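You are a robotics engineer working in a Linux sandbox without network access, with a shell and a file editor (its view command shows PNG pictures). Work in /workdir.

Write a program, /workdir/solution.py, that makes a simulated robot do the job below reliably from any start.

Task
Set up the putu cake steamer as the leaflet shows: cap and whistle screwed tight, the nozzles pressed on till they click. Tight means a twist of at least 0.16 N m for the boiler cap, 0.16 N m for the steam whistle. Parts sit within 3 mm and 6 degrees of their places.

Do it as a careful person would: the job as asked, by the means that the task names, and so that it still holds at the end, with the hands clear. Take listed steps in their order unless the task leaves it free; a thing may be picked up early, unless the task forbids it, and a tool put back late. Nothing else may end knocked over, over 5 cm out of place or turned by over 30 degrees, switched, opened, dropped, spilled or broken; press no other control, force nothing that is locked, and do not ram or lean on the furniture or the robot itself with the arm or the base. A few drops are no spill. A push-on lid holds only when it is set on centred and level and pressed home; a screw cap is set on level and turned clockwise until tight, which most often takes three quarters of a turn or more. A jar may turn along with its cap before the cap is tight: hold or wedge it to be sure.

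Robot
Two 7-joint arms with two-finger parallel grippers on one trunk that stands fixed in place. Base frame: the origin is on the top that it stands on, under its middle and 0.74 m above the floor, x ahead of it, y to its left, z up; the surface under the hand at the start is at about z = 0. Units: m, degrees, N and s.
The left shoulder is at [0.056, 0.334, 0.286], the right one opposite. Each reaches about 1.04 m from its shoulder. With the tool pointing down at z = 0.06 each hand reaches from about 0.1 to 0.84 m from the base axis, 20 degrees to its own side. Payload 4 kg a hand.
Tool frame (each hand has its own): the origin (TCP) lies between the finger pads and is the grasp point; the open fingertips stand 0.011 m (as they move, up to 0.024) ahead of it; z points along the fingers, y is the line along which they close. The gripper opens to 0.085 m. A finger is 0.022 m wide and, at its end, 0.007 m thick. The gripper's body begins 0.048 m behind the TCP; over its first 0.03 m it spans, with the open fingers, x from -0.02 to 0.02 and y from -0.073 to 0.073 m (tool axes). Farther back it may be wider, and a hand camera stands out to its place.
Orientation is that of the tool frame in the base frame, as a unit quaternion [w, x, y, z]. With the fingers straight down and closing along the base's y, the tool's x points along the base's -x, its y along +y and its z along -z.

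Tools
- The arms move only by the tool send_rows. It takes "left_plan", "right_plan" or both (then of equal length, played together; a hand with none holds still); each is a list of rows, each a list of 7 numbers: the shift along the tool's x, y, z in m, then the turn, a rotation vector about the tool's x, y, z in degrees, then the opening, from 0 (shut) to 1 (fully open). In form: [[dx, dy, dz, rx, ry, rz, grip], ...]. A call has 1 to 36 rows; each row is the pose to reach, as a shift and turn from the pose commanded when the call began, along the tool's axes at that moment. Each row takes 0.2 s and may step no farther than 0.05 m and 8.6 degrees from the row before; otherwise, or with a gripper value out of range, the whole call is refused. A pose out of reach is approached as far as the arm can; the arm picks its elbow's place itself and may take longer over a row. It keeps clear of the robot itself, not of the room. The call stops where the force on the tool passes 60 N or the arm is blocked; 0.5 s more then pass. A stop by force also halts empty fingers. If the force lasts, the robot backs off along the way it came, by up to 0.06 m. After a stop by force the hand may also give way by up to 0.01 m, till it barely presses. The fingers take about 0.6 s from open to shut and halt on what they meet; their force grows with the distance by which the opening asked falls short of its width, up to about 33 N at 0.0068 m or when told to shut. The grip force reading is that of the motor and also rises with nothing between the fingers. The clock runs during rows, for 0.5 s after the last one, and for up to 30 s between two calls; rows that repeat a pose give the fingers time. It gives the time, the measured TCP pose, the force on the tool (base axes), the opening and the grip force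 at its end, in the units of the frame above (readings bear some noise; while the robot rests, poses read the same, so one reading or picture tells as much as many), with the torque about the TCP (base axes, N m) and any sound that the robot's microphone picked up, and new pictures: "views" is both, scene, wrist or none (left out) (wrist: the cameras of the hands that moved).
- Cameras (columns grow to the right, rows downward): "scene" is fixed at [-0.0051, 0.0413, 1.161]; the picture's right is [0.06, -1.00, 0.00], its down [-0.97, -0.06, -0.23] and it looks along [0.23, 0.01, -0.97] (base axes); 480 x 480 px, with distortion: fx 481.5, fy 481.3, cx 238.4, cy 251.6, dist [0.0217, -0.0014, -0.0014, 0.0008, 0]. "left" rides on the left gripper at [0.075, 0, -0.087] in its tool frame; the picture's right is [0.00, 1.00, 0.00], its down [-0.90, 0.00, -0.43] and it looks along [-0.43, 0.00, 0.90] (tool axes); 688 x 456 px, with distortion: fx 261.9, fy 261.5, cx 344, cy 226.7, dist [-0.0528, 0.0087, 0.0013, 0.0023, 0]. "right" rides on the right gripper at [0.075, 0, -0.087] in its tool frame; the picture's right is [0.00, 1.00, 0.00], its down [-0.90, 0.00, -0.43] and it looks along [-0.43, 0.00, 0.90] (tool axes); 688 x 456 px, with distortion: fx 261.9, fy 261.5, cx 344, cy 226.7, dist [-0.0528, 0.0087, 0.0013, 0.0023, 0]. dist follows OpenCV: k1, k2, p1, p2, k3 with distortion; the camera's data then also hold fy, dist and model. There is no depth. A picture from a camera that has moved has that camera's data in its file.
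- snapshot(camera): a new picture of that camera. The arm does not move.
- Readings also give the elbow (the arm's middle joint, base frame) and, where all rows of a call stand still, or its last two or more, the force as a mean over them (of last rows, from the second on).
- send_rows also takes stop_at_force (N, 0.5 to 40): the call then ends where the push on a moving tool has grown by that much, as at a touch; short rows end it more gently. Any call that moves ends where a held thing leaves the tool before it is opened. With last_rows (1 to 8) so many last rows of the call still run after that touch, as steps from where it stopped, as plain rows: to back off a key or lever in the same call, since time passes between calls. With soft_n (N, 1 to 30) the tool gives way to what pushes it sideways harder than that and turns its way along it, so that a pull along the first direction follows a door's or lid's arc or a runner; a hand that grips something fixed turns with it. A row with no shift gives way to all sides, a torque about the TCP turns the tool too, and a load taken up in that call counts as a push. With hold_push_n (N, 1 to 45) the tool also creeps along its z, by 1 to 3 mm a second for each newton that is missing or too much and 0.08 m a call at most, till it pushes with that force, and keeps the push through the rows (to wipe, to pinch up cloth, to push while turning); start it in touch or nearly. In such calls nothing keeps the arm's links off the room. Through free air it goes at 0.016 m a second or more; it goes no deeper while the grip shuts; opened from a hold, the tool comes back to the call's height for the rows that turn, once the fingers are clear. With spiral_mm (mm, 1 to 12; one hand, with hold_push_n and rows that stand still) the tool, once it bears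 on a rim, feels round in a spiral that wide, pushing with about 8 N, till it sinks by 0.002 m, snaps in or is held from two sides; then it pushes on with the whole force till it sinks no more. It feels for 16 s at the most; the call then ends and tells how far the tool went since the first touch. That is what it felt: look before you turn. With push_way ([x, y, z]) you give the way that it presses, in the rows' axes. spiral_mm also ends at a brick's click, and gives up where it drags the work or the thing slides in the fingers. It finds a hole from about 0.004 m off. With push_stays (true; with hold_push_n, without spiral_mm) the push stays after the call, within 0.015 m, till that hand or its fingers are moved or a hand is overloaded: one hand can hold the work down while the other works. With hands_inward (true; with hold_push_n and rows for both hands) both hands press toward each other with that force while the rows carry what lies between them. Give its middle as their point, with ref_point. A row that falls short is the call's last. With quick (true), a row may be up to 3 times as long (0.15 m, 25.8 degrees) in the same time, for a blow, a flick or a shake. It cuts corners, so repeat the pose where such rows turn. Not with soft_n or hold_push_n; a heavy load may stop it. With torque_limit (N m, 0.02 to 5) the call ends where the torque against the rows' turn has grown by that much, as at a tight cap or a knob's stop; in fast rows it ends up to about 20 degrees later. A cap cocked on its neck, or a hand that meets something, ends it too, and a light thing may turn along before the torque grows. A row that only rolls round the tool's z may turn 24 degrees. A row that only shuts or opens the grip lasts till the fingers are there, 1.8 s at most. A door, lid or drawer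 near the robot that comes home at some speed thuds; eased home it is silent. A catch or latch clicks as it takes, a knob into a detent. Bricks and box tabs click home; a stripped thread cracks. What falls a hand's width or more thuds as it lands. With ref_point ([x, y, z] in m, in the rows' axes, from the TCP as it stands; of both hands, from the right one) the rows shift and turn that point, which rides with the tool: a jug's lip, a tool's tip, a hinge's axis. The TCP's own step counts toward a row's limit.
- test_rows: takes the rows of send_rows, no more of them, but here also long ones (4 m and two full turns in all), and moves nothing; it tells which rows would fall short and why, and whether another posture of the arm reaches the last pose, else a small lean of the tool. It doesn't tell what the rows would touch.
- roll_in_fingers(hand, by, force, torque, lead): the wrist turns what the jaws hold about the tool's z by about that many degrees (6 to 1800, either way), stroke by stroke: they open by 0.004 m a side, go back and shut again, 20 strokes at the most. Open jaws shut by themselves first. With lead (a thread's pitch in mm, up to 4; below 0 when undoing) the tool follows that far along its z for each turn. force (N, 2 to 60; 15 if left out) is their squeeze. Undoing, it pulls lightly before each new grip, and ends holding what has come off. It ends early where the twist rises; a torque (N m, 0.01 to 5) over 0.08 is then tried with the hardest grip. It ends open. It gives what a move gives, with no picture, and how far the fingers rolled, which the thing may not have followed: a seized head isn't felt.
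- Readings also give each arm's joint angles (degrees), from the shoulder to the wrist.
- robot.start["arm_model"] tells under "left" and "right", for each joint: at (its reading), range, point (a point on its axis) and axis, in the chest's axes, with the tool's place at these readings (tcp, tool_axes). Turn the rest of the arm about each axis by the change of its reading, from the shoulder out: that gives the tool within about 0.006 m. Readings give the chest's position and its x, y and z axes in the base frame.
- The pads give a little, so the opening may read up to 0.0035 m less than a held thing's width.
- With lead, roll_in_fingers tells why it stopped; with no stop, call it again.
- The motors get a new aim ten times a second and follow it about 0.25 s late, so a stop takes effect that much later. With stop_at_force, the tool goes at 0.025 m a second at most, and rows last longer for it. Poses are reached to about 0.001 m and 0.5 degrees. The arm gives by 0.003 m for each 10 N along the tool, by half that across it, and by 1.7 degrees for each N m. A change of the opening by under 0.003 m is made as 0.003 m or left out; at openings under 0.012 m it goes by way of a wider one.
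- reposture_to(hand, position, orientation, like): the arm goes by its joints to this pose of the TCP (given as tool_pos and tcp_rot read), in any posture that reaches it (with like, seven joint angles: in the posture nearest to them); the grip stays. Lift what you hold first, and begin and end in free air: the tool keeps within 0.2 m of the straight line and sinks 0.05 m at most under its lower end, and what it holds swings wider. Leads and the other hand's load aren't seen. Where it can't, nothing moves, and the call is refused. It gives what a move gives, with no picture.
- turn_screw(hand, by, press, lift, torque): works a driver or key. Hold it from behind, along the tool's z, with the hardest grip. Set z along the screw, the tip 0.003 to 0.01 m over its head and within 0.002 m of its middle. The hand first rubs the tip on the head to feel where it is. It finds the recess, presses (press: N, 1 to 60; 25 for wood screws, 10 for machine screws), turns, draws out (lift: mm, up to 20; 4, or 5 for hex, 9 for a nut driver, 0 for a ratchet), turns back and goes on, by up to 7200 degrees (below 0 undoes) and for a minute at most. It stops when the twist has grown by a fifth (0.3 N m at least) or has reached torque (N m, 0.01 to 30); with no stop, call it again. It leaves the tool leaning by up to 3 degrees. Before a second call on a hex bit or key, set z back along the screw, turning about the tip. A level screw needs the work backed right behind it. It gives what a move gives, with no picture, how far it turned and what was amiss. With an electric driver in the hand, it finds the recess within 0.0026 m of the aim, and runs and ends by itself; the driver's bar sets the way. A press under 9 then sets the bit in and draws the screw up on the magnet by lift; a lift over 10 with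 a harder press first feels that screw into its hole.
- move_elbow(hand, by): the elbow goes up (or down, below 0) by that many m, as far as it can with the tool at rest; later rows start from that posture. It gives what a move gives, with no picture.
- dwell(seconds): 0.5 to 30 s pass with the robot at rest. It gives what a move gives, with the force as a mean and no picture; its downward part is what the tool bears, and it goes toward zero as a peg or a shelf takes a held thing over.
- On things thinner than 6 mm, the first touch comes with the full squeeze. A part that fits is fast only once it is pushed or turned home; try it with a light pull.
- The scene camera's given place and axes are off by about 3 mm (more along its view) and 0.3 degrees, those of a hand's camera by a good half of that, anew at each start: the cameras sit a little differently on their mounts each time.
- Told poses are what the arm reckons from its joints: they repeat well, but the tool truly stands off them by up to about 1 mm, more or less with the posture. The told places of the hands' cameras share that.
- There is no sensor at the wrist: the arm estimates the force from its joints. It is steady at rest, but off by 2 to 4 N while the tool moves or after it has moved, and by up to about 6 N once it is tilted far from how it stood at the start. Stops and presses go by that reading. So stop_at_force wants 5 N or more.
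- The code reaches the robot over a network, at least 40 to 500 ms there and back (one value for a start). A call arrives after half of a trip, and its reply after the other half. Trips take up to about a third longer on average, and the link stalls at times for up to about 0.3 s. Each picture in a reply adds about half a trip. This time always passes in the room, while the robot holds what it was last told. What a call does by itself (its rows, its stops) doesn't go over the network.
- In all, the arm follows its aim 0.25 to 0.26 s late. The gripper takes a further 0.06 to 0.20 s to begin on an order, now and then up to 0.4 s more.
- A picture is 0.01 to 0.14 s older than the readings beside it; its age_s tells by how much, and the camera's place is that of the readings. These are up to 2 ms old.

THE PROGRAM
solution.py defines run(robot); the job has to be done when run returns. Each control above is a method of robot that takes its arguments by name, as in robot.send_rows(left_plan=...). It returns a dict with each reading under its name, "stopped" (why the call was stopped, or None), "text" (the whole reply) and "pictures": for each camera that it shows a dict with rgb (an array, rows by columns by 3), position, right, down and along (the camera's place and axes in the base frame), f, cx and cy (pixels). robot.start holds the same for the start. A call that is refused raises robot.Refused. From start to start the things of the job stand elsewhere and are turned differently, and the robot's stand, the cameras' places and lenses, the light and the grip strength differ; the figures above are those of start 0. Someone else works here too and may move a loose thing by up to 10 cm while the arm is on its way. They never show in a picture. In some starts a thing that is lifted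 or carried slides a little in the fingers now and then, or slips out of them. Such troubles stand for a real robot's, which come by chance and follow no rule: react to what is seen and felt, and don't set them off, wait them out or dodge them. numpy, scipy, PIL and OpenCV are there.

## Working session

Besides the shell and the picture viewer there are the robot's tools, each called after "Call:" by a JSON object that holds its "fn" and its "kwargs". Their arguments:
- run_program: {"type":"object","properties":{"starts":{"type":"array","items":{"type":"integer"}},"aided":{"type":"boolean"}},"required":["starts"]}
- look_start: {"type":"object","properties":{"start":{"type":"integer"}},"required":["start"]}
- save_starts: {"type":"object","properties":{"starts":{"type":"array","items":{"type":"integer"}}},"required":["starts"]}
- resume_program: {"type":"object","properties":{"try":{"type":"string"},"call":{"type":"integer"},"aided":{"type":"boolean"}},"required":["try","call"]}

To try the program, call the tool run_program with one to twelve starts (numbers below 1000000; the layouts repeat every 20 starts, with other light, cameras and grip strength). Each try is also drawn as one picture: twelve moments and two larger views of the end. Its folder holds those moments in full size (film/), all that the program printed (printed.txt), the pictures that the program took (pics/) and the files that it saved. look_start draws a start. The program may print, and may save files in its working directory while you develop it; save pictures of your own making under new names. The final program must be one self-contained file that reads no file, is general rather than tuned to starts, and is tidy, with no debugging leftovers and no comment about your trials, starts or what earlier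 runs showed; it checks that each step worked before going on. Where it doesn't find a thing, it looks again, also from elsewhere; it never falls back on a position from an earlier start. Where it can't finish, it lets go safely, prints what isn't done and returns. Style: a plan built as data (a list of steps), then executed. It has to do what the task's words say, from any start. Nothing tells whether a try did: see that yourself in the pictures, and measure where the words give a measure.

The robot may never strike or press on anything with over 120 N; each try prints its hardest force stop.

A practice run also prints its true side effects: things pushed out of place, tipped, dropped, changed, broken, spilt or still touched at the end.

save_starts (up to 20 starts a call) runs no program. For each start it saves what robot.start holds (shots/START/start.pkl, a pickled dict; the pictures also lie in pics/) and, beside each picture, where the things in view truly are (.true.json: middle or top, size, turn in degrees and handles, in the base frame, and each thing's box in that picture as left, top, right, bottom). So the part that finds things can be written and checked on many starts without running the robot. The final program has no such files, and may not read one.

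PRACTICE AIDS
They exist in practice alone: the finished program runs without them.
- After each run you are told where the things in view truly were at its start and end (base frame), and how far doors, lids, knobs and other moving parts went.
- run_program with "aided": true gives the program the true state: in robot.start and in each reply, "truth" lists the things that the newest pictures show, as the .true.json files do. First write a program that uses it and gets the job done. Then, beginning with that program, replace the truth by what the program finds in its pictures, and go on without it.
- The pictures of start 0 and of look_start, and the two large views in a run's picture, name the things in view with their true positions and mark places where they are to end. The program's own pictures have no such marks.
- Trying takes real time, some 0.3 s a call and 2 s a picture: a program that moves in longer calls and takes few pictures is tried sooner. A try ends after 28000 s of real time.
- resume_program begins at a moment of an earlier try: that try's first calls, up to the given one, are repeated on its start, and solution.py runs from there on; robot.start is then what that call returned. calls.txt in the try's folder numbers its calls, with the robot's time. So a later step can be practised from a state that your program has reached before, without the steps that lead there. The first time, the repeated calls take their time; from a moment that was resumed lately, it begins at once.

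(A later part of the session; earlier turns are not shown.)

```bash
cd /workdir/dev; cat m7_job.py
```

```text
# ---------------------------------------------------------------- the plan

@dataclass(eq=False)
class Step:
    """One part to fit. Heights are those of its base: when it is set on, and when it is fast."""
    kind: Kind
    socket: str
    fastening: str
    seat: float
    home: float

    def __str__(self):
        return f"{self.kind.name} on the {self.socket}"


STUBS = ["stub 1", "stub 2", "stub 3", "stub 4"]
PLAN = [
    Step(CAP, "neck", "thread", 0.128, 0.123),
    Step(WHISTLE, "stud", "thread", 0.124, 0.119),
    *[Step(NOZZLE, stub, "click", 0.115, 0.115) for stub in STUBS],
    *[Step(DISC, stub, "loose", 0.137, 0.137) for stub in STUBS],
    *[Step(GREEN_TUBE, stub, "loose", 0.137, 0.137) for stub in STUBS[0::2]],
    *[Step(YELLOW_TUBE, stub, "loose", 0.137, 0.137) for stub in STUBS[1::2]],
]
# Where the cameras go to look over the table, and to look further for what is still missing.
LOOKOUTS = [(0.37, 0.28, 0.38), (0.24, 0.27, 0.35), (0.33, -0.02, 0.38), (0.37, -0.28, 0.37), (0.21, -0.28, 0.34)]
FURTHER_LOOKOUTS = [(0.3, 0.4, 0.36), (0.16, 0.12, 0.36), (0.16, -0.12, 0.36), (0.25, -0.48, 0.34),
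                    (0.5, -0.1, 0.38), (0.52, -0.42, 0.36)]
BOILER_LOOKOUTS = [(0.3, y, 0.4) for y in (0.0, 0.15, -0.15)]
LOOKOUT_YAWS = (-35, -20, 0, 20, 35, 160, 180, 200)
SHELF = (0.0, 0.03, BOILER_TOP)     # free spot on the boiler where a part is put down for a new grip
TWIST, STROKE, PITCH_MM, MOST_STROKES = 0.35, 120, 1.7, 24
CLICK_FORCE, PIN_FORCE, PULL_FORCE, DRAW_FORCE = 35, 40, 17, 5
LIFT, DRAW, PULL_SECONDS = 0.095, 0.03, 900
MOST_ACTIONS = 24


# ---------------------------------------------------------------- choosing how to take and to put

YAWS = np.arange(0, 360, 15)
LEANS = (0, 12, 24, 35, 45, 55, -14, -28)
LYING_LEANS = np.arange(-40, 65, 8)
COMFORTABLE, AWKWARD, REGRIP_COST, DRAW_COST = 7.0, 16.0, 6.0, 8.0


@dataclass
class Way:
    """A hand's way from a posture in free air to a pose at the work."""
    hand: Hand
    posture: np.ndarray
    position: np.ndarray
    frame: np.ndarray
    cost: float
    thing: Thing = None
    gap: float = None                   # the opening on the way, if the fingers are empty
    shift: np.ndarray = None            # how far the thing is to be drawn, if it isn't to be gripped
    to_shelf: bool = False


def cheapest(ways):
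    return min((way for way in ways if way), key=lambda way: way.cost, default=None)


def best_way(hand, options, poses, extra=0.0, **details):
    if len(options.which) == 0:
        return None
    costs = options.costs + extra + travel_cost(options.postures, hand.posture)
    for posture in hand.barred:
        costs += 5 * (np.abs(options.postures - posture).max(1) < 0.5)
    i = costs.argmin()
    if np.isinf(costs[i]):
        return None
    return Way(hand, options.postures[i], poses[0][options.which[i]], poses[1][options.which[i]], costs[i], **details)


def grip_width(thing):
    return 2 * thing.kind.solid.radius_at(thing.grip[0])


def grip_poses(thing, floor, leans):
    """Tool poses that hold the thing with the fingers closing square to its axis, and the lean of each."""
    (height, depth), width = thing.grip, grip_width(thing)
    yaws = YAWS if thing.stands else np.degrees(np.arctan2(thing.axis[1], thing.axis[0])) + np.array([0, 180])
    yaws, leans, rolls = (a.ravel() for a in np.meshgrid(yaws, leans, [0] if thing.stands else [0, -16, 16]))
    frames, tip = axis_turns(thing.axis, np.radians(rolls)) @ tool_frame(yaws, leans), fingertip(width)
    on_pad = np.c_[-0.006 * np.clip(leans / 15, -1, 1), 0 * leans, np.full(len(leans), tip - depth)]
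    positions = thing.origin + thing.axis * height - np.einsum("nij,nj->ni", frames, on_pad)
    corner = [0.011, (width + GRIP_PLAY) / 2 + 0.007]
    lowest = positions[:, 2] + tip * frames[:, 2, 2] - np.abs(frames[:, 2, :2]) @ corner
    return positions + np.outer(np.maximum(floor + 0.0015 - lowest, 0), UP), frames, leans


def held_pose(thing, position, frame):
    """The thing in the tool frame, once the fingers have centred it."""
    held = thing.seen_from(position, frame)
    axis = unit(held.axis * [1, 0, 1])
    return Thing(thing.kind, (held.origin + (held.axis - axis) * thing.grip[0]) * [1, 0, 1], axis)


def put_poses(held, spot, tilt, yaws):
    """Tool poses at which the held part rests on the spot with this tilt, and the lean of each."""
    poses = []
    for signed_tilt in {tilt, -tilt}:
        lean = (np.degrees(np.arctan2(held.axis[0], -held.axis[2])) + signed_tilt + 180) % 360 - 180
        frame = tool_frame(0, lean)
        frame = turn_between(frame @ held.axis, turn([0, 1, 0], signed_tilt) @ UP) @ frame
        poses += [(turn(UP, yaw) @ frame, lean) for yaw in yaws]
    frames, leans = (np.array(a) for a in zip(*poses))
    return resting(held.kind, spot, tilt).middle - frames @ held.middle, frames, leans


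def put_options(hand, held, width, step=None, shelf_tilt=None):
    """How the hand can put a held part on the step's socket or, with a tilt given, down on the shelf."""
    room, direct = hand.room, shelf_tilt is None
    spot = room.on_boiler(*SOCKETS[step.socket][1], step.seat) if direct else room.on_boiler(*SHELF)
    positions, frames, leans = put_poses(held, spot, shelf_tilt or 0, yaw_of(hand.frame) + YAWS)
    aside = np.cross(frames[:, :, 1], UP) * np.clip(0.04 + 0.0008 * leans, 0.01, 0.075)[:, None]
    above = UP * max(0.05, room.top() - spot[2] + 0.014)
    path = [(positions + offset, frames) for offset in (0, above / 2, above, above + aside)]
    options = hand.options(path, width + GRIP_PLAY, [step.socket] if direct else [])
    options.costs += (leans[options.which] / 45) ** 2 + (0 if direct else REGRIP_COST + shelf_tilt / 25)
    return options, (positions, frames)


def way_to_shelf(hand):
    return cheapest(best_way(hand, *put_options(hand, hand.held, hand.gap, shelf_tilt=tilt), to_shelf=True)
                    for tilt in hand.held.kind.perches)


def way_to_put(hand, step):
    direct = best_way(hand, *put_options(hand, hand.held, hand.gap, step))
    if hand.unsure:
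        return way_to_shelf(hand) or direct
    return direct if direct and direct.cost < COMFORTABLE else cheapest([direct, way_to_shelf(hand)])


def ways_to_take(hand, thing, step, shelf_tilts, failures):
    """The best grip for each lean, reckoned together with putting the part where it has to go."""
    width = grip_width(thing)
    positions, frames, leans = grip_poses(thing, thing.lowest, LEANS if thing.stands else LYING_LEANS)
    takes = hand.options([(positions + UP * rise, frames) for rise in (0, LIFT / 2, LIFT)], width + GRIP_PLAY, [thing])
    takes.costs += 5 * np.abs(frames[takes.which, 2, 1])
    for position, frame in failures:
        alike = np.linalg.norm(positions - position, axis=1) < 0.02
        takes.costs += 4 * (alike & (np.abs(frames[:, :, 1] @ frame[:, 1]) > 0.9))[takes.which]
    groups = np.array([np.round(np.arctan2(*(thing.axis @ frame)[[0, 2]]), 1) for frame in frames])
    groups = (leans if thing.stands else groups + 10 * leans)[takes.which]
    for group, tilt in product(np.unique(groups), shelf_tilts):
        chosen = groups == group
        first = takes.which[chosen][0]
        puts, _ = put_options(hand, held_pose(thing, positions[first], frames[first]), width, step, tilt)
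        if len(puts.which):
            onward = (puts.costs + travel_cost(takes.postures[chosen][:, None], puts.postures)).min(1)
            options = Options(takes.which[chosen], takes.postures[chosen], takes.costs[chosen])
            yield best_way(hand, options, (positions, frames), onward + (leans[first] / 45) ** 2,
                           thing=thing, gap=width + GRIP_PLAY)


def way_to_take(hands, things, step, failures):
    best = None
    for shelf_tilts in ([None], step.kind.perches):
        for thing in things:
            best = cheapest([best] + [way for hand in hands
                                      for way in ways_to_take(hand, thing, step, shelf_tilts, failures)])
            if best and best.cost < COMFORTABLE:
                return best
    return best


def way_to_turn(hands, thing, socket):
    """An upright grip on a part that sits on its thread, with room for a whole stroke."""
    positions, frames, _ = grip_poses(thing, 0, [0])
    path = [(positions, frames @ turn(UP, roll)) for roll in np.linspace(STROKE, 0, 7)]
    path.append((positions + UP * LIFT, frames))
    gap = grip_width(thing) + GRIP_PLAY
    return cheapest(best_way(hand, hand.options(path, gap, [socket]), (positions, frames), thing=thing, gap=gap)
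                    for hand in hands)


def touch_poses(points, frames):
    """The places of the TCP at which the lowest edge of the shut fingertips is on the points."""
    edge = np.c_[-0.011 * np.sign(np.round(frames[:, 2, 0], 2)), np.tile([0, fingertip(0)], (len(frames), 1))]
    return points - np.einsum("nij,nj->ni", frames, edge)


def way_to_draw(hands, thing, step):
    """A way to lay the shut fingers on a flat or lying part and draw it to where it is easier to take."""
    if thing.stands and thing.kind not in (CAP, DISC):
        return None
    room, origin, ways = hands[0].room, thing.origin, []
    outline = np.vstack([thing.outline(thing.middle + UP), thing.outline(thing.middle - UP)])
    height = thing.kind.solid.height / 2 if thing.stands else thing.grip[0]
    top = np.r_[(origin + thing.axis * height)[:2], outline[:, 2].max()]
    bulk = np.vstack([thing.middle + (outline - thing.middle) * share for share in (0.2, 0.5, 0.8)])
    frames = tool_frame(*(a.ravel() for a in np.meshgrid(YAWS[::2], (0, 15, -15, 30, 45))))
    poses = touch_poses(top, frames), frames
    for heading in range(0, 360, 45):
        shift = turn(UP, heading) @ [DRAW, 0, 0]
        jams = np.maximum(-room.distance(bulk + np.linspace(0, shift, 6)[:, None], [thing]), 0).mean(1)
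        if jams.max() > jams[0] + 0.00002 or abs(room.floor(top + 1.5 * shift) - room.floor(top)) > 0.01:
            continue
        thing.origin = origin + shift
        take = way_to_take(hands, [thing], step, [])
        thing.origin = origin
        onward = take.cost if take else 60 + 100 * np.linalg.norm(top + shift - MAP_MIDDLE)
        path = [(poses[0] + offset, frames) for offset in (shift + UP * LIFT, shift, 0, UP * LIFT)]
        for hand in hands:
            options = hand.options(path, 0, [thing])
            lean = np.abs(frames[options.which, 2, 0])
            ways.append(best_way(hand, options, poses, DRAW_COST + onward + 3 * lean, thing=thing, gap=0, shift=shift))
    return cheapest(ways)


def way_to_press(hand, thing, tray):
    """The best way to set the shut fingers on a tray so that it stays flat while a part is pulled off it."""
    spots, pulled = grid(0.03, 0.12, 0.12, 0), (thing.middle - tray[0]) @ tray[1]
    bearing = (PIN_FORCE * spots - PULL_FORCE * pulled) / (PIN_FORCE - PULL_FORCE)
    steady = (TRAY_HALF - np.abs(bearing[:, :2])).min(1)
    frames = tool_frame(*(a.ravel() for a in np.meshgrid(YAWS[::2], (0, 20, -20, 38))))
    spot, frame = (a.ravel() for a in np.meshgrid(np.flatnonzero(steady > 0), range(len(frames))))
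    frames = frames[frame]
    positions = touch_poses(tray[0] + spots[spot] @ tray[1].T + UP * TRAY_FLOOR, frames)
    options = hand.options([(positions + UP * rise, frames) for rise in (0, LIFT)], 0)
    return best_way(hand, options, (positions, frames), 4 * np.exp(-steady[spot[options.which]] / 0.03))


def way_to_pin(hands, thing, step, tray):
    """A way to hold a tray down that leaves the other hand room to take a part off it."""
    plans = []
    for take in filter(None, (way for hand in hands for way in ways_to_take(hand, thing, step, [None], []))):
        hand = take.hand
        gripping = hand.arm.follow(take.posture[None], take.position[None], take.frame[None], 8)[0][0]
        hand.post = np.vstack([hand.bulk(posture, grip_width(thing) + GRIP_PLAY) + [0, 0, 0, 0.02]
                               for posture in (take.posture, gripping)])
        pin = way_to_press(hand.other, thing, tray)
        hand.post = None
        if pin:
            plans.append(replace(pin, cost=pin.cost + take.cost))
    return cheapest(plans)


def eyes_over(point):
    return [point * [1, 1, 0] + offset for offset in ((0.03, 0, 0.33), (-0.05, 0.06, 0.37), (-0.03, -0.08, 0.4))]


def way_to_look(hands, eye, yaws):
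    frames = tool_frame(*(a.ravel() for a in np.meshgrid(yaws, (8, 16, 25))))
    poses = np.asarray(eye) - frames @ CAMERA_IN_TOOL, frames
    return cheapest(best_way(hand, hand.options([poses], FULL_GAP), poses, 3.0 * (eye[1] * hand.arm.shoulder[1] < 0))
                    for hand in hands)


# ---------------------------------------------------------------- doing the job

class Job:
    def __init__(self, robot):
        self.robot, self.room = robot, Room()
        self.hands = [Hand(name, robot, self.room) for name in HANDS]
        self.hands[0].other, self.hands[1].other = self.hands[::-1]
        self.engaged = set()            # the steps whose part has clicked or been turned, and can't come off
        self.tight = set()
        self.lost = []                  # parts that are no longer where they were
        self.failed_grips = []
        self.shaken = False             # whether something fell since the steamer was last looked over
        self.target, self.socket_offset = None, NOWHERE

    @property
    def holder(self):
        return next((hand for hand in self.hands if hand.held), None)

    def is_on(self, step):
        return any(kind is step.kind for kind, _ in self.room.stacks[step.socket])

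    def is_done(self, step):
        return self.is_on(step) and (step.fastening != "thread" or step in self.tight)

    def expected(self, step, height):
        return Thing(step.kind, self.room.on_boiler(*SOCKETS[step.socket][1], height), UP)

    def sits(self, thing, step, height):
        """Whether the thing is upright on the step's socket, and no higher than that."""
        aside = np.hypot(*(thing.middle - self.expected(step, height).middle)[:2])
        return aside < 0.003 and step.home - 0.004 < thing.origin[2] < height + 0.004 and thing.tilt < 6

    # ------------------------------------------------------------ looking

    def views_from(self, eyes, yaws=YAWS):
        """Takes a free hand's camera to one place after another; gives that hand and its view."""
        for eye in eyes:
            way = way_to_look([hand for hand in self.hands if not hand.held and hand.post is None], eye, yaws)
            if way is None:
                continue
            try:
                way.hand.set_gap(FULL_GAP)
                way.hand.travel(way.posture)
            except Dropped:
                raise
            except StepFailed:
                continue
            yield way.hand, way.hand.look()

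    def views_of(self, point, hand=None):
        """Views of a point: first the given hand's from where it is, then new ones from above."""
        if hand:
< truncated lines 305-402 >
...rd * 0.04 + UP * 0.01)
            views.append(hand.look())
        self.socket_offset = NOWHERE
        if not self.follow_boiler(views, hidden):
            hand.rise(0.08)
            return self.seek_boiler([hand.look()])
        shape, origin, frame = self.room.fittings(step.socket)[-1]
        fit = fit_edges(views, lambda values, _: [(shape, origin + np.r_[values, 0], frame)], [0.0006] * 2,
                        hidden=hidden, reaches=(2, 1.5, 1.5))
        self.socket_offset = np.r_[fit.values, 0] * (fit.support > 0.3)

    # ------------------------------------------------------------ searching

    def missing(self, kind):
        """How many parts of a kind are unaccounted for."""
        known = [thing.kind for thing in self.room.loose + [hand.held for hand in self.hands if hand.held]]
        return sum(step.kind is kind and not self.is_on(step) for step in PLAN) - known.count(kind)

    def lose(self, thing):
        """Notes that a part is no longer where it was."""
        if thing in self.room.loose:
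            self.room.loose.remove(thing)
        self.lost.append(thing)

    def seek(self, kind):
        """The loose parts of a kind, after a search for whatever has been lost."""
        while self.lost:
            thing = self.lost.pop()
            if self.missing(thing.kind) > 0:
                self.find(thing.kind, eyes_over(thing.middle) + LOOKOUTS + FURTHER_LOOKOUTS)
        if not any(thing.kind is kind for thing in self.room.loose):
            if not self.find(kind, BOILER_LOOKOUTS + FURTHER_LOOKOUTS + LOOKOUTS):
                raise Hopeless(f"no {kind.name} was found")
        return [thing for thing in self.room.loose if thing.kind is kind]

    def find(self, kind, eyes):
        """Looks from place to place for a part that isn't known: at rest, or else leaning on something."""
        views, refuted = [], []
        for _, view in self.views_from(eyes):
            views.append(view)
            guesses = guess_parts([view], self.room, kind, kind.rests, FLOORS) + self.seats(kind)
            if self.confirm(view, guesses, refuted):
                return True
        return any(self.confirm(view, guess_parts([view], self.room, kind, ANY_TILT, ANY_FLOOR), refuted)
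                   for view in views)

    def seats(self, kind):
        """A part of this kind as it would sit on each socket that is ready to take one."""
        ready = [next((step for step in PLAN if step.socket == socket and not self.is_on(step)), None)
                 for socket in SOCKETS]
        return [replace(self.expected(step, step.seat), kind=kind) for step in ready
                if step and step.kind.solid is kind.solid]

    def confirm(self, view, guesses, refuted):
        """Takes a closer look at the best guesses of one view; one that is borne out joins the loose parts."""
        guesses = [guess for guess in guesses if not any(map(guess.overlaps, refuted))]
        for guess in real_parts([view], self.room, guesses, FAINT_LIKENESS)[:2]:
            kind, views = guess.kind, [view, *islice(self.views_of(guess.middle), 2)]
            floors = [floor for floor in ANY_FLOOR if abs(floor - guess.lowest) < 0.03]
            others = guess_parts(views[-1:], self.room, kind, kind.rests + ANY_TILT, floors, guess.middle)
            if found := real_parts(views, self.room, [guess, *filter(guess.overlaps, others + self.seats(kind))]):
                self.room.loose.append(found[0])
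                return True
            refuted.append(guess)
        return False

    # ------------------------------------------------------------ taking

    def approach(self, choose, observe, what):
        """Brings a hand to the start of the best way, looking and choosing anew until the choice stands."""
        looked = None
        for _ in range(6):
            way = choose()
            if way is None:
                raise StepFailed(f"no hand can {what}")
            stands = looked and looked.hand is way.hand and np.linalg.norm(way.position - looked.position) < 0.02
            if way.gap is not None:
                way.hand.set_gap(way.gap)
            way.hand.other.rest()
            if not stands or np.abs(way.posture - way.hand.posture).max() > 4 * SAME_POSTURE:
                way.hand.travel(way.posture)
            if stands:
                return way
            observe(way)
            looked = way
        raise StepFailed(f"things kept moving while trying to {what}")

    def take(self, step):
        """Takes a part for the step. One that is caught on a tray's rim comes last, with the tray held."""
        things = self.seek(step.kind)
        for thing in things:
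            if step.fastening != "click" and self.sits(thing, step, step.seat):
                self.room.loose.remove(thing)
                return self.room.stacks[step.socket].append((step.kind, step.seat))
        if all(map(self.room.catching_tray, things)):
            if pin := way_to_pin(self.hands, things[0], step, self.room.catching_tray(things[0])):
                with self.tray_held(pin):
                    return self.take_with([pin.hand.other], step)
        return self.take_with(self.hands, step)

    @contextmanager
    def tray_held(self, pin):
        """One hand holds a tray down meanwhile."""
        hand = pin.hand
        hand.other.rest()
        hand.set_gap(0)
        hand.travel(pin.posture)
        try:
            hand.move(pin.position - UP * 0.004, pin.frame, 0.005, stop_at_force=8)
            hand.post = hand.bulk() + [0, 0, 0, 0.008]
            yield
        finally:
            hand.post = None
            hand.line_up(pin.position + UP * LIFT, pin.frame)

    def take_with(self, hands, step):
        """Grips and lifts a part or, if the fingers have no room round it, draws it to where they have."""
        socket = self.expected(step, 0).origin

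        def choose():
            things = self.seek(step.kind)
            things = ([thing for thing in things if self.room.floor(thing.middle) == BOILER_TOP]
                      or [thing for thing in things if not self.room.catching_tray(thing)] or things[:1])
            things.sort(key=lambda thing: (thing is not self.target, np.linalg.norm(thing.middle - socket)))
            take = way_to_take(hands, things, step, self.failed_grips)
            if take and take.cost < AWKWARD:
                return take
            return cheapest([take] + [way_to_draw(hands, thing, step) for thing in things])

        def observe(way):
            self.target = way.thing
            self.review(way.hand.look(), way.thing)

        self.target = None
        way = self.approach(choose, observe, f"take the {step.kind.name}")
        if way.shift is None:
            self.reach_down(way)
            self.grip_and_lift(way)
        else:
            self.draw(way)

    def draw(self, way):
        """Lays the shut fingers lightly on a part and draws it along."""
        hand = way.hand
        hand.line_up(way.position + UP * 0.02, way.frame)
        if not hand.move(way.position - UP * 0.016, step=0.003, stop_at_force=5):
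            hand.push(-UP, DRAW_FORCE, along=way.shift)
            way.thing.origin = way.thing.origin + way.shift
        hand.rise(LIFT)

    def reach_down(self, way):
        """Lowers the open fingers round a part, by feel."""
        hand = way.hand
        hand.line_up(way.position + UP * LIFT, way.frame)
        for _ in range(2):
            hand.move(way.position, way.frame, 0.005, stop_at_force=8)
            if np.linalg.norm(hand.position - way.position) < 0.0035:
                return
        self.failed_grips.append((way.position, way.frame))
        hand.move(way.position + UP * LIFT)
        if way.thing in self.room.loose:
            self.lose(way.thing)
        raise StepFailed(f"something is in the way of the {way.thing.kind.name}")

    def grip_and_lift(self, way):
        hand, thing = way.hand, way.thing
        hand.set_gap(0)
        if not -0.004 < hand.gap - grip_width(thing) < 0.0018:
            self.failed_grips.append((way.position, way.frame))
            self.lose(thing)
            hand.set_gap(max(hand.gap + GRIP_PLAY / 2, way.gap))
            hand.rise(LIFT)
            raise StepFailed(f"the fingers missed the {thing.kind.name}")
        self.room.loose.remove(thing)
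        hand.held, hand.unsure = held_pose(thing, hand.position, hand.frame), False
        hand.grip_view = hand.look()
        if hand.other.post is not None:
            self.ease_out(hand)
        hand.move(way.position + UP * LIFT, step=0.01)

    def ease_out(self, hand):
        """Pulls gently and steadily on a part that is caught on the held tray, until it comes free."""
        free = hand.position[2] + 0.025
        hand.other.push(-UP, PIN_FORCE, push_stays=True)
        for _ in range(PULL_SECONDS // 20):
            hand.push(UP, PULL_FORCE)
            if hand.position[2] > free:
                return
            hand.call("dwell", seconds=20)
        hand.let_go()
        raise Hopeless("a part is stuck fast on its tray")

    # ------------------------------------------------------------ fitting

    def put(self, hand, step):
        """Puts the held part on its socket or, if this grip doesn't allow that, down for a new grip."""
        way = self.approach(lambda: way_to_put(hand, step), lambda _: self.aim(hand, step), f"put the {step}")
        if way.to_shelf:
            return self.put_down(way)
        position = way.position + self.socket_offset
        clear = position + UP * (hand.position[2] - position[2])
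        hand.line_up(clear, way.frame)
        hand.line_up(position + UP * (self.room.top(step.socket) - step.seat + 0.006), way.frame)
        if not (self.press_on(hand, step) if step.fastening == "click" else self.set_on(hand, step, position)):
            hand.unsure = True
            hand.move(clear)
            raise StepFailed(f"the {step} did not go home")
        hand.let_go()
        hand.rise(LIFT)
        self.room.stacks[step.socket].append((step.kind, step.seat))
        self.check(hand, step, step.seat)

    def put_down(self, way):
        """Sets the held part on the shelf, by feel."""
        hand = way.hand
        hand.line_up(np.r_[way.position[:2], hand.position[2]], way.frame)
        hand.line_up(way.position + UP * 0.02, way.frame)
        hand.move(way.position - UP * 0.012, step=0.002, stop_at_force=6)
        self.room.loose.append(hand.held.carried(way.position, way.frame))
        hand.let_go()
        hand.rise(LIFT)

    def set_on(self, hand, step, position):
        """Lowers the part over its socket; where it lands on the rim, it feels for the way in."""
        slack = min(0.004, (self.room.top(step.socket) - step.seat) / 2)
        hand.move(position - UP * 0.003, step=0.002, stop_at_force=6)
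        if hand.position[2] > position[2] + slack:
            hand.push(-UP, 8, spiral_mm=4)
        return abs(hand.position[2] - position[2]) < slack + 0.001

    def press_on(self, hand, step):
        """Presses the part over its socket, feeling for the way in; tells whether it clicked."""
        hand.heard = ""
        hand.push(-UP, CLICK_FORCE, spiral_mm=4)
        if "snap" in hand.heard or "click" in hand.heard:
            self.engaged.add(step)
        return step in self.engaged

    def tighten(self, step):
        """Takes the part upright and turns it, stroke by stroke, until it bears the twist."""
        def choose():
            return way_to_turn(self.hands, self.target, step.socket)

        def observe(way):
            seen = self.check(way.hand, step, step.seat)
            self.target = Thing(step.kind, np.r_[seen.origin[:2], step.seat], UP)

        self.target = self.expected(step, step.seat)
        way = self.approach(choose, observe, f"turn the {step}")
        hand, lowest = way.hand, way.position[2] + step.home - step.seat
        self.reach_down(way)
        self.engaged.add(step)
        for _ in range(MOST_STROKES):
            reply = hand.call("roll_in_fingers", hand=hand.name, by=STROKE, force=30, torque=TWIST, lead=PITCH_MM)
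            hand.opening = min(hand.gap / FULL_GAP, 1.0)
            if reply["stopped"]:
                break
            hand.move(np.r_[way.position[:2], max(hand.position[2], lowest)], way.frame)
        hand.rise(LIFT)
        if "twist" not in (reply["stopped"] or ""):
            raise StepFailed(f"the {step} did not get tight")
        self.room.stacks[step.socket][-1] = (step.kind, step.home)
        self.check(hand, step, step.home)
        self.tight.add(step)

    # ------------------------------------------------------------ following the plan

    def carry_out(self, step):
        """Does what the step still needs until it is done, and mends what goes wrong on the way."""
        for hand in self.hands:
            hand.barred.clear()
        for _ in range(MOST_ACTIONS):
            try:
                if self.is_on(step):
                    self.tighten(step)
                elif self.holder:
                    self.put(self.holder, step)
                else:
                    self.take(step)
            except Dropped as drop:
                print(f"{drop}; looking for it")
                self.shaken = True
                self.lose(drop.thing)
                drop.hand.withdraw(grip_width(drop.thing) + GRIP_PLAY)
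            except Hopeless:
                raise
            except StepFailed as trouble:
                print(f"{trouble}; trying again")
            if self.is_done(step):
                return
        raise Hopeless(f"the {step} keeps failing")

    def steps_left(self):
        return [step for step in PLAN if not self.is_done(step)]

    def follow_plan(self):
        """Carries out the steps in their order; one whose part has been knocked off comes again."""
        for _ in range(2 * len(PLAN)):
            if self.steps_left():
                self.carry_out(self.steps_left()[0])
                if self.shaken or not self.steps_left():
                    self.look_over()

    def stand_clear(self):
        """Puts down what is still held and folds both arms away."""
        if hand := self.holder:
            with suppress(StepFailed):
                if way := way_to_shelf(hand):
                    hand.travel(way.posture)
                    self.put_down(way)
        if hand := self.holder:
            with suppress(StepFailed):
                hand.rise(-hand.position[2], step=0.005, stop_at_force=6)
                hand.let_go()
                hand.rise(LIFT)
        for hand in self.hands:
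            with suppress(StepFailed):
                hand.rest()


def run(robot):
    job = Job(robot)
    try:
        job.survey()
        job.follow_plan()
    except StepFailed as trouble:
        print(f"Giving up: {trouble}.")
    job.stand_clear()
    left = job.steps_left()
    print("Not done: " + "; ".join(map(str, left)) if left else "The steamer is set up.")
```

```bash
cd /workdir/dev; sed -n 303,405p m7_job.py
```

```text
        """Views of a point: first the given hand's from where it is, then new ones from above."""
        if hand:
            yield hand.look()
        yield from (view for _, view in self.views_from(eyes_over(point)))

    def survey(self):
        """Looks over the table, calibrates the cameras and finds what stands on it."""
        start = self.robot.start
        shots = [(hand, View(start["pictures"][hand.name], hand.gap, hand.mount)) for hand in self.hands
                 if hand.name in start["pictures"]]
        shots += self.views_from(LOOKOUTS, LOOKOUT_YAWS)
        for hand in self.hands:
            own = [view for shooter, view in shots if shooter is hand and view.gap > FULL_GAP - 0.002]
            hand.mount = find_mount(own) if own else hand.mount
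        views, room = [view for _, view in shots], self.room
        room.leaflet = find_leaflet(views) or room.leaflet
        for name, normal, stretch in (("left", LEVEL[1], (0.05, 0.42)), ("back", LEVEL[0], (-0.4, 0.0))):
            room.walls[name] = find_wall(views, normal, stretch) or room.walls[name]
        self.seek_boiler(views)
        room.trays = find_trays(views, room)
        for kind in sorted(dict.fromkeys(step.kind for step in PLAN), key=lambda kind: -kind.solid.height):
            guesses = guess_parts(views, room, kind, kind.rests[:1])
            room.loose += real_parts(views, room, guesses)[:self.missing(kind)]

    def seek_boiler(self, views):
        further = self.views_from(BOILER_LOOKOUTS + FURTHER_LOOKOUTS, LOOKOUT_YAWS)
        while not (pose := find_boiler(views, self.room)):
            if not (shot := next(further, None)):
                raise Hopeless("the boiler was not found")
            views = views[-2:] + [shot[1]]
        self.room.boiler = pose

    def follow_boiler(self, views, hidden=None):
        """Brings the boiler's pose up to date; tells whether the views show it at all."""
        pose, fit = fit_boiler(views, self.room, *self.room.boiler, hidden)
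        if fit.support * min(1.0, fit.count / 50) < BOILER_SUPPORT:
            pose = find_boiler(views, self.room)
        if pose:
            self.room.boiler = pose
        return pose is not None

    def review(self, view, target):
        """Brings the loose parts up to date with a view, for someone may have moved them."""
        room = self.room
        for thing in sorted(room.loose, key=lambda thing: thing is not target):
            hidden = room.hider([thing])
            if not shows(view, thing, hidden):
                continue
            seen, likeness = examine([view], thing, hidden, expected=True)
            if likeness > LIKENESS:
                if thing is target:
                    seen = settled(view, room, right_way_round(view, seen, hidden), hidden)
                    thing.origin, thing.axis = seen.origin, seen.axis
                continue
            room.loose.remove(thing)
            moved = real_parts([view], room, guess_parts([view], room, thing.kind, thing.kind.rests[:1]))[:1]
            room.loose += moved or [thing]
            if thing is target and not moved:
                self.lose(thing)

    def check(self, hand, step, height):
        """Makes sure by pictures that the part sits on its socket; if not, it counts as lost."""
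        for view in self.views_of(self.expected(step, height).middle, hand):
            self.follow_boiler([view])
            hidden = self.room.hider([step.socket])
            seen, likeness = examine([view], self.expected(step, height), hidden, (0.002, 0.002, 0.001, 3, 3, 1),
                                     search=0, expected=True)
            if likeness > LIKENESS and self.sits(right_way_round(view, seen, hidden), step, height):
                return seen
        if step not in self.engaged:
            self.room.stacks[step.socket].pop()
            self.lose(self.expected(step, height))
        raise StepFailed(f"the {step} is not in its place")

    def look_over(self):
        """Checks that no part has been knocked off the steamer."""
        self.shaken = False
        hand = next(self.views_from(eyes_over(self.room.boiler[0])), [None])[0]
        for socket in SOCKETS:
            fitted = [step for step in PLAN if step.socket == socket and self.is_on(step)]
            if fitted and fitted[-1].fastening == "loose":
                with suppress(StepFailed):
                    self.check(hand, fitted[-1], fitted[-1].home)

    def aim(self, hand, step):
        """Looks whether the held part has slid, and measures the socket that it is to go on."""
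        views, held = [hand.look()], hand.held
        hand.unsure |= has_slid(hand.grip_view, views[0], held)

        def hidden(view, points):
            return hidden_by([held.carried(view.tcp, view.tool).body], view, points)

        def socket_shown():
            shape, origin, frame = self.room.fittings(step.socket)[-1]
            whole = len(shape.edges((views[-1].eye - origin) @ frame)[0])
            return len(visible_edges(views[-1], shape, origin, frame, hidden)[0]) > 0.7 * whole

        if not socket_shown():
            inward = np.sign((self.room.boiler[0] - hand.position) @ hand.frame[:, 1])
            hand.move(hand.position + hand.frame[:, 1] * inward * 0.04 + UP * 0.01)
            views.append(hand.look())
        self.socket_offset = NOWHERE
        if not self.follow_boiler(views, hidden):
```

```bash
cd /workdir/dev; cat m6_hand.py
```

```text
# ---------------------------------------------------------------- moving a hand

# Room wanted on a way through free air: around the arm, around the tool and under the tool;
# and by how much it may fall short of the room at the way's ends.
TRAVEL_MARGINS = (0.04, 0.04, 0.12, 0.002), (0.015, 0.02, 0.09, 0.004), (0.01, 0.01, 0.08, 0.008)
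SAME_POSTURE = 0.08
REST_POSTURE = np.radians([0, -22, 0, 108, 0, 94, 150])


@dataclass
class Options:
    """Ways to go along one of several paths: the path's index, the posture at its free end, the cost."""
    which: np.ndarray
    postures: np.ndarray
    costs: np.ndarray


def travel_cost(a, b):
    farthest = np.abs(a - b).max(-1)
    return 0.4 * farthest + 0.6 * (farthest > SAME_POSTURE)


class Hand:
    """One arm with its gripper and camera; its moves are checked against the known room."""

    def __init__(self, name, robot, room):
        self.name, self.robot, self.room = name, robot, room
        self.arm = Kinematics(robot.start["arm_model"][name], np.array(robot.start["chest position"]))
        self.other, self.mount = None, np.zeros(6)
        self.held = None                # the part in its fingers, in the tool frame
        self.grip_view = None           # the view of that part when the fingers had just shut on it
        self.unsure = False             # whether it may since have slid in the fingers
        self.post = None                # the balls that cover it while it has to stay at the work
        self.barred = []                # postures to which it found no way
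        self.trail = []                 # postures that it has lately passed through
        self.heard = ""
        self.read(robot.start)
        self.opening = float(np.clip(self.gap / FULL_GAP, 0, 1))

    def read(self, reply):
        self.position = np.array(reply[self.name + "_tool_pos"])
        self.frame = from_quaternion(reply[self.name + "_tcp_rot"])
        self.commanded = self.position, self.frame
        self.posture = np.radians(reply[self.name + "_joint angles"])
        self.gap = reply[self.name + "_finger_gap"]
        self.heard += str(reply.get("heard", ""))
        if self.held and "left the tool" in (reply.get("stopped") or ""):
            self.call("dwell", seconds=1.5)
        if self.held and self.gap < 0.008:
            thing, self.held = self.held.carried(self.position, self.frame), None
            raise Dropped(self, thing)
        return reply

    def call(self, control, **arguments):
        try:
            return self.read(getattr(self.robot, control)(**arguments))
        except self.robot.Refused as refusal:
            raise StepFailed(f"the {self.name} arm refused to move: {refusal}") from refusal

    def look(self):
        return View(self.robot.snapshot(camera=self.name)["pictures"][self.name], self.gap, self.mount)

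    def play(self, rows, **options):
        plan = [[*map(float, row), self.opening] for row in rows]
        return self.call("send_rows", **{self.name + "_plan": plan}, views="none", **options)

    def move(self, position, frame=None, step=0.025, **options):
        """Moves the tool along a straight line; tells whether nothing stopped it."""
        start, axes = self.commanded
        frame = axes if frame is None else frame
        row = np.r_[(position - start) @ axes, Rotation.from_matrix(axes.T @ frame).as_rotvec(degrees=True)]
        count = min(int(max(np.linalg.norm(row[:3]) / step, np.linalg.norm(row[3:5]) / 5, abs(row[5]) / 8)) + 1, 35)
        stopped = self.play(np.outer(np.r_[np.arange(1, count + 1) / count, 1], row), **options)["stopped"]
        if not stopped and self.is_at(position):
            self.commanded = position, frame
        return not stopped

    def is_at(self, position):
        return np.linalg.norm(self.position - position) < 0.0014

    def rise(self, by, **options):
        return self.move(self.commanded[0] + UP * by, **options)

    def line_up(self, position, frame):
        """Moves the tool through free air to a pose, and trims what is left of the error."""
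        for _ in range(3):
            if not self.move(position, frame):
                raise StepFailed(f"the {self.name} hand was stopped")
            if self.is_at(position):
                return

    def withdraw(self, gap):
        """Opens the empty fingers and lifts them off whatever is under them."""
        self.set_gap(gap)
        self.rise(np.clip(self.room.top() + 0.05 - self.position[2], 0.02, 0.1))

    def push(self, direction, force, along=NOWHERE, **options):
        """Presses with a steady force, at rest or while the tool is drawn slowly along."""
        shares = np.linspace(0, 1, 3 + int(np.linalg.norm(along) / 0.002))
        rows = np.outer(shares, np.r_[along @ self.frame, NOWHERE])
        self.play(rows, hold_push_n=force, push_way=(direction @ self.frame).tolist(), **options)

    def set_gap(self, gap):
        opening = float(np.clip(gap / FULL_GAP, 0, 1))
        if opening != self.opening:
            self.opening, commanded = opening, self.commanded
            self.play(np.zeros((1, 6)))
            self.commanded = commanded

    def let_go(self):
        gap, self.held, self.unsure = self.gap + GRIP_PLAY, None, False
        self.set_gap(gap)

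    def tool_balls(self):
        """The balls, in the tool frame, that cover the gripper and what it holds."""
        if self.held is None:
            return hand_balls(self.gap)
        solid = self.held.kind.solid
        load = [[*(self.held.origin + self.held.axis * z), solid.radius] for z in np.linspace(0, solid.height, 4)]
        return np.vstack([hand_balls(self.gap), load])

    def balls(self, postures, tool_balls):
        """The centres of the arm's balls and of the given balls of the tool frame."""
        position, frame, _, _, arm = self.arm.forward(postures)
        return arm, position[:, None] + tool_balls[:, :3] @ frame.transpose(0, 2, 1)

    def bulk(self, posture=None, gap=None):
        """The balls that cover this arm, as it stands or in another posture."""
        tool = self.tool_balls() if gap is None else hand_balls(gap)
        arm, hand = self.balls((self.posture if posture is None else posture)[None], tool)
        return np.c_[np.vstack([arm[0], hand[0]]), np.r_[ARM_BALLS[:, 3], tool[:, 3]]]

    def options(self, path, gap, without=()):
        """Postures from which the tool can go along paths; path lists their poses, the free end last.

        The pads need room to close, too, so that they catch nothing along with the part.
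        """
        closing = np.vstack([hand_balls(max(gap - GRIP_PLAY * share, 0)) for share in (0.5, 1)])
        tool, bodies = np.vstack([hand_balls(gap), closing[closing[:, 3] < 0.004]]), self.room.bodies(without)
        pads = tool[:, 3] < 0.004
        other = self.other.bulk(REST_POSTURE) + [0, 0, 0, 0.04] if self.other.post is None else self.other.post
        robot = np.vstack([self.bulk()[:COLUMN_BALLS] + [0, 0, 0, 0.006], other])
        risk = np.zeros(len(path[0][0]))
        for positions, frames in path:
            centres = positions[:, None] + tool[:, :3] @ frames.transpose(0, 2, 1)
            centres = centres + np.outer(pads, UP * 0.005)
            clear = np.min([body_distance(centres, bodies), ball_distance(centres, robot),
                            centres[..., 2] + 0.01 * pads], 0) - tool[:, 3]
            risk = np.maximum(risk, hazard(clear[:, pads].min(1), 0.001, 0.002)
                              + hazard(clear[:, ~pads].min(1), 0.002, 0.005))
        which = np.flatnonzero(np.isfinite(risk))
        if len(which) == 0:
            return Options(which, np.empty((0, 7)), np.empty(0))
        postures, index = self.arm.postures(path[0][0][which], path[0][1][which])
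        which, strain = which[index], np.zeros(len(index))
        for positions, frames in path:
            if len(which):
                postures, good = self.arm.follow(postures, positions[which], frames[which])
                arm = self.arm.forward(postures)[4][:, COLUMN_BALLS:]
                clear = np.min([body_distance(arm, bodies), ball_distance(arm, other), arm[..., 2]], 0)
                clear -= ARM_BALLS[COLUMN_BALLS:, 3]
                strain = np.maximum(strain, hazard(clear.min(1), 0.008, 0.012) + self.arm.awkwardness(postures))
                good &= np.isfinite(strain)
                postures, which, strain = postures[good], which[good], strain[good]
        across = np.maximum(-np.sign(self.arm.shoulder[1]) * path[0][0][which, 1], 0)
        return Options(which, postures, risk[which] + strain + (across / 0.2) ** 2)

    def spare(self, postures):
        """The room left in each posture: around the arm, around the tool, and under the tool."""
        balls = self.tool_balls()
        arm, tool = self.balls(postures, balls)
        column = np.c_[arm[0, :COLUMN_BALLS], ARM_BALLS[:COLUMN_BALLS, 3]]
        arm, radii = arm[:, COLUMN_BALLS:], ARM_BALLS[COLUMN_BALLS:, 3]
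        other = self.other.bulk() + [0, 0, 0, 0.015]
        around_arm = np.minimum(self.room.distance(arm), ball_distance(arm, other)) - radii
        around_tool = np.minimum(self.room.distance(tool), ball_distance(tool, np.vstack([other, column])))
        return around_arm.min(1), (around_tool - balls[:, 3]).min(1), (tool[..., 2] - balls[:, 3]).min(1)

    def route(self, goal):
        """The postures to pass on a clear way to the goal, the roomier the better, or None."""
        attempts = [(margins, False) for margins in TRAVEL_MARGINS] + [(TRAVEL_MARGINS[-1], True)]
        return next(filter(None, (self.route_with(goal, *attempt) for attempt in attempts)), None)

    def route_with(self, goal, margins, far_and_wide):
        ends = np.array([self.posture, goal])
        wanted = np.minimum(margins[:3], np.min(self.spare(ends), axis=1) - margins[3])
        position, frame = self.arm.forward(ends)[:2]
        nodes = list(ends)
        for rise in (0.04, 0.1, 0.18):
            raised, good = self.arm.follow(ends, position + UP * rise, frame, 8)
            nodes += list(raised[good])
        middle = ends.mean(0)
        for (lean, bend), heading in product(np.radians([(10, 100), (-5, 95)]),
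                                             (middle[0], 0.6 * np.sign(self.arm.shoulder[1]))):
            wrists = [(0, np.pi - lean - bend, roll) for roll in (*ends[:, 6], middle[6])] + list(ends[:, 4:])
            nodes += [np.r_[heading, lean, 0, bend, wrist] for wrist in wrists]
        if far_and_wide:
            scatter = np.random.default_rng(0).normal(0, 0.3, (12, 3, 7)) + np.vstack([ends, REST_POSTURE])
            others = np.vstack([scatter.reshape(-1, 7), REST_POSTURE, *self.trail[-8:]])
            others = others[self.arm.in_range(others)]
            nodes += list(others[(np.transpose(self.spare(others)) >= wanted).all(1)])

        def clear(a, b):
            way = np.linspace(a, b, int(np.abs(b - a)[:6].max() / 0.04 + abs(b - a)[6] / 0.15) + 3)
            return (np.min(self.spare(way), axis=1) >= wanted).all()

        reached, queue = set(), [(0.0, 0.0, [0])]
        while queue:
            _, cost, path = heapq.heappop(queue)
            if path[-1] in reached or (len(path) > 1 and not clear(nodes[path[-2]], nodes[path[-1]])):
                continue
            if path[-1] == 1:
                return [nodes[i] for i in path[1:]]
            reached.add(path[-1])
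            for i, node in enumerate(nodes):
                longer = cost + 0.4 + np.abs(node - nodes[path[-1]]).max()
                heapq.heappush(queue, (longer + np.abs(goal - node).max(), longer, path + [i]))
        return None

    def crowds(self, posture):
        """Whether the arm would be close to the other one in this posture."""
        there = self.bulk(posture)
        return (ball_distance(there[:, :3], self.other.bulk()) - there[:, 3]).min() < 0.12

    def travel(self, goal):
        """Goes to a posture through free air; the other arm makes way where it has to."""
        route = None if self.crowds(goal) else self.route(goal)
        if route is None:
            self.other.rest()
            route = self.route(goal)
        self.barred.append(goal)
        self.go_along(route)
        self.barred.pop()

    def go_along(self, route):
        if route is None:
            raise StepFailed(f"the {self.name} arm has no clear way")
        for posture in route:
            self.trail.append(self.posture)
            self.swing_to(posture)

    def swing_to(self, posture, halvings=3):
        """Goes to a posture by the joints, in halves where the tool would stray too far for one call."""
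        positions, frames = self.arm.forward(np.linspace(self.posture, posture, 12))[:2]
        strays = np.linalg.norm(positions - np.linspace(positions[0], positions[-1], 12), axis=1).max() > 0.15
        sinks = positions[:, 2].min() < positions[[0, -1], 2].min() - 0.035
        if not (halvings and (strays or sinks)):
            try:
                reply = self.read(self.robot.reposture_to(
                    hand=self.name, position=positions[-1].tolist(), orientation=to_quaternion(frames[-1]),
                    like=np.degrees(posture).tolist()))
            except self.robot.Refused as refusal:
                if not halvings:
                    raise StepFailed(f"the {self.name} arm refused to move: {refusal}") from refusal
            else:
                if reply["stopped"] or np.linalg.norm(self.position - positions[-1]) > 0.01:
                    raise StepFailed(f"the {self.name} arm was stopped on its way")
                self.commanded = positions[-1], frames[-1]
                return
        for goal in ((self.posture + posture) / 2, posture):
            self.swing_to(goal, halvings - 1)

    def rest(self, may_wait=True):
        """Folds the arm up over its own column, out of the other arm's way, once that has left the place."""
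        posture = np.r_[REST_POSTURE[:6], np.clip(self.posture[6], -REST_POSTURE[6], REST_POSTURE[6])]
        if self.post is None and np.abs(posture - self.posture).max() > 0.2:
            if may_wait and self.crowds(posture):
                self.other.rest(may_wait=False)
            self.go_along(self.route(posture))


def hazard(clearance, least, fade):
    """The cost of passing something so closely."""
    return np.where(clearance > least, 4 * np.exp((least - np.maximum(clearance, least)) / fade), np.inf)
```

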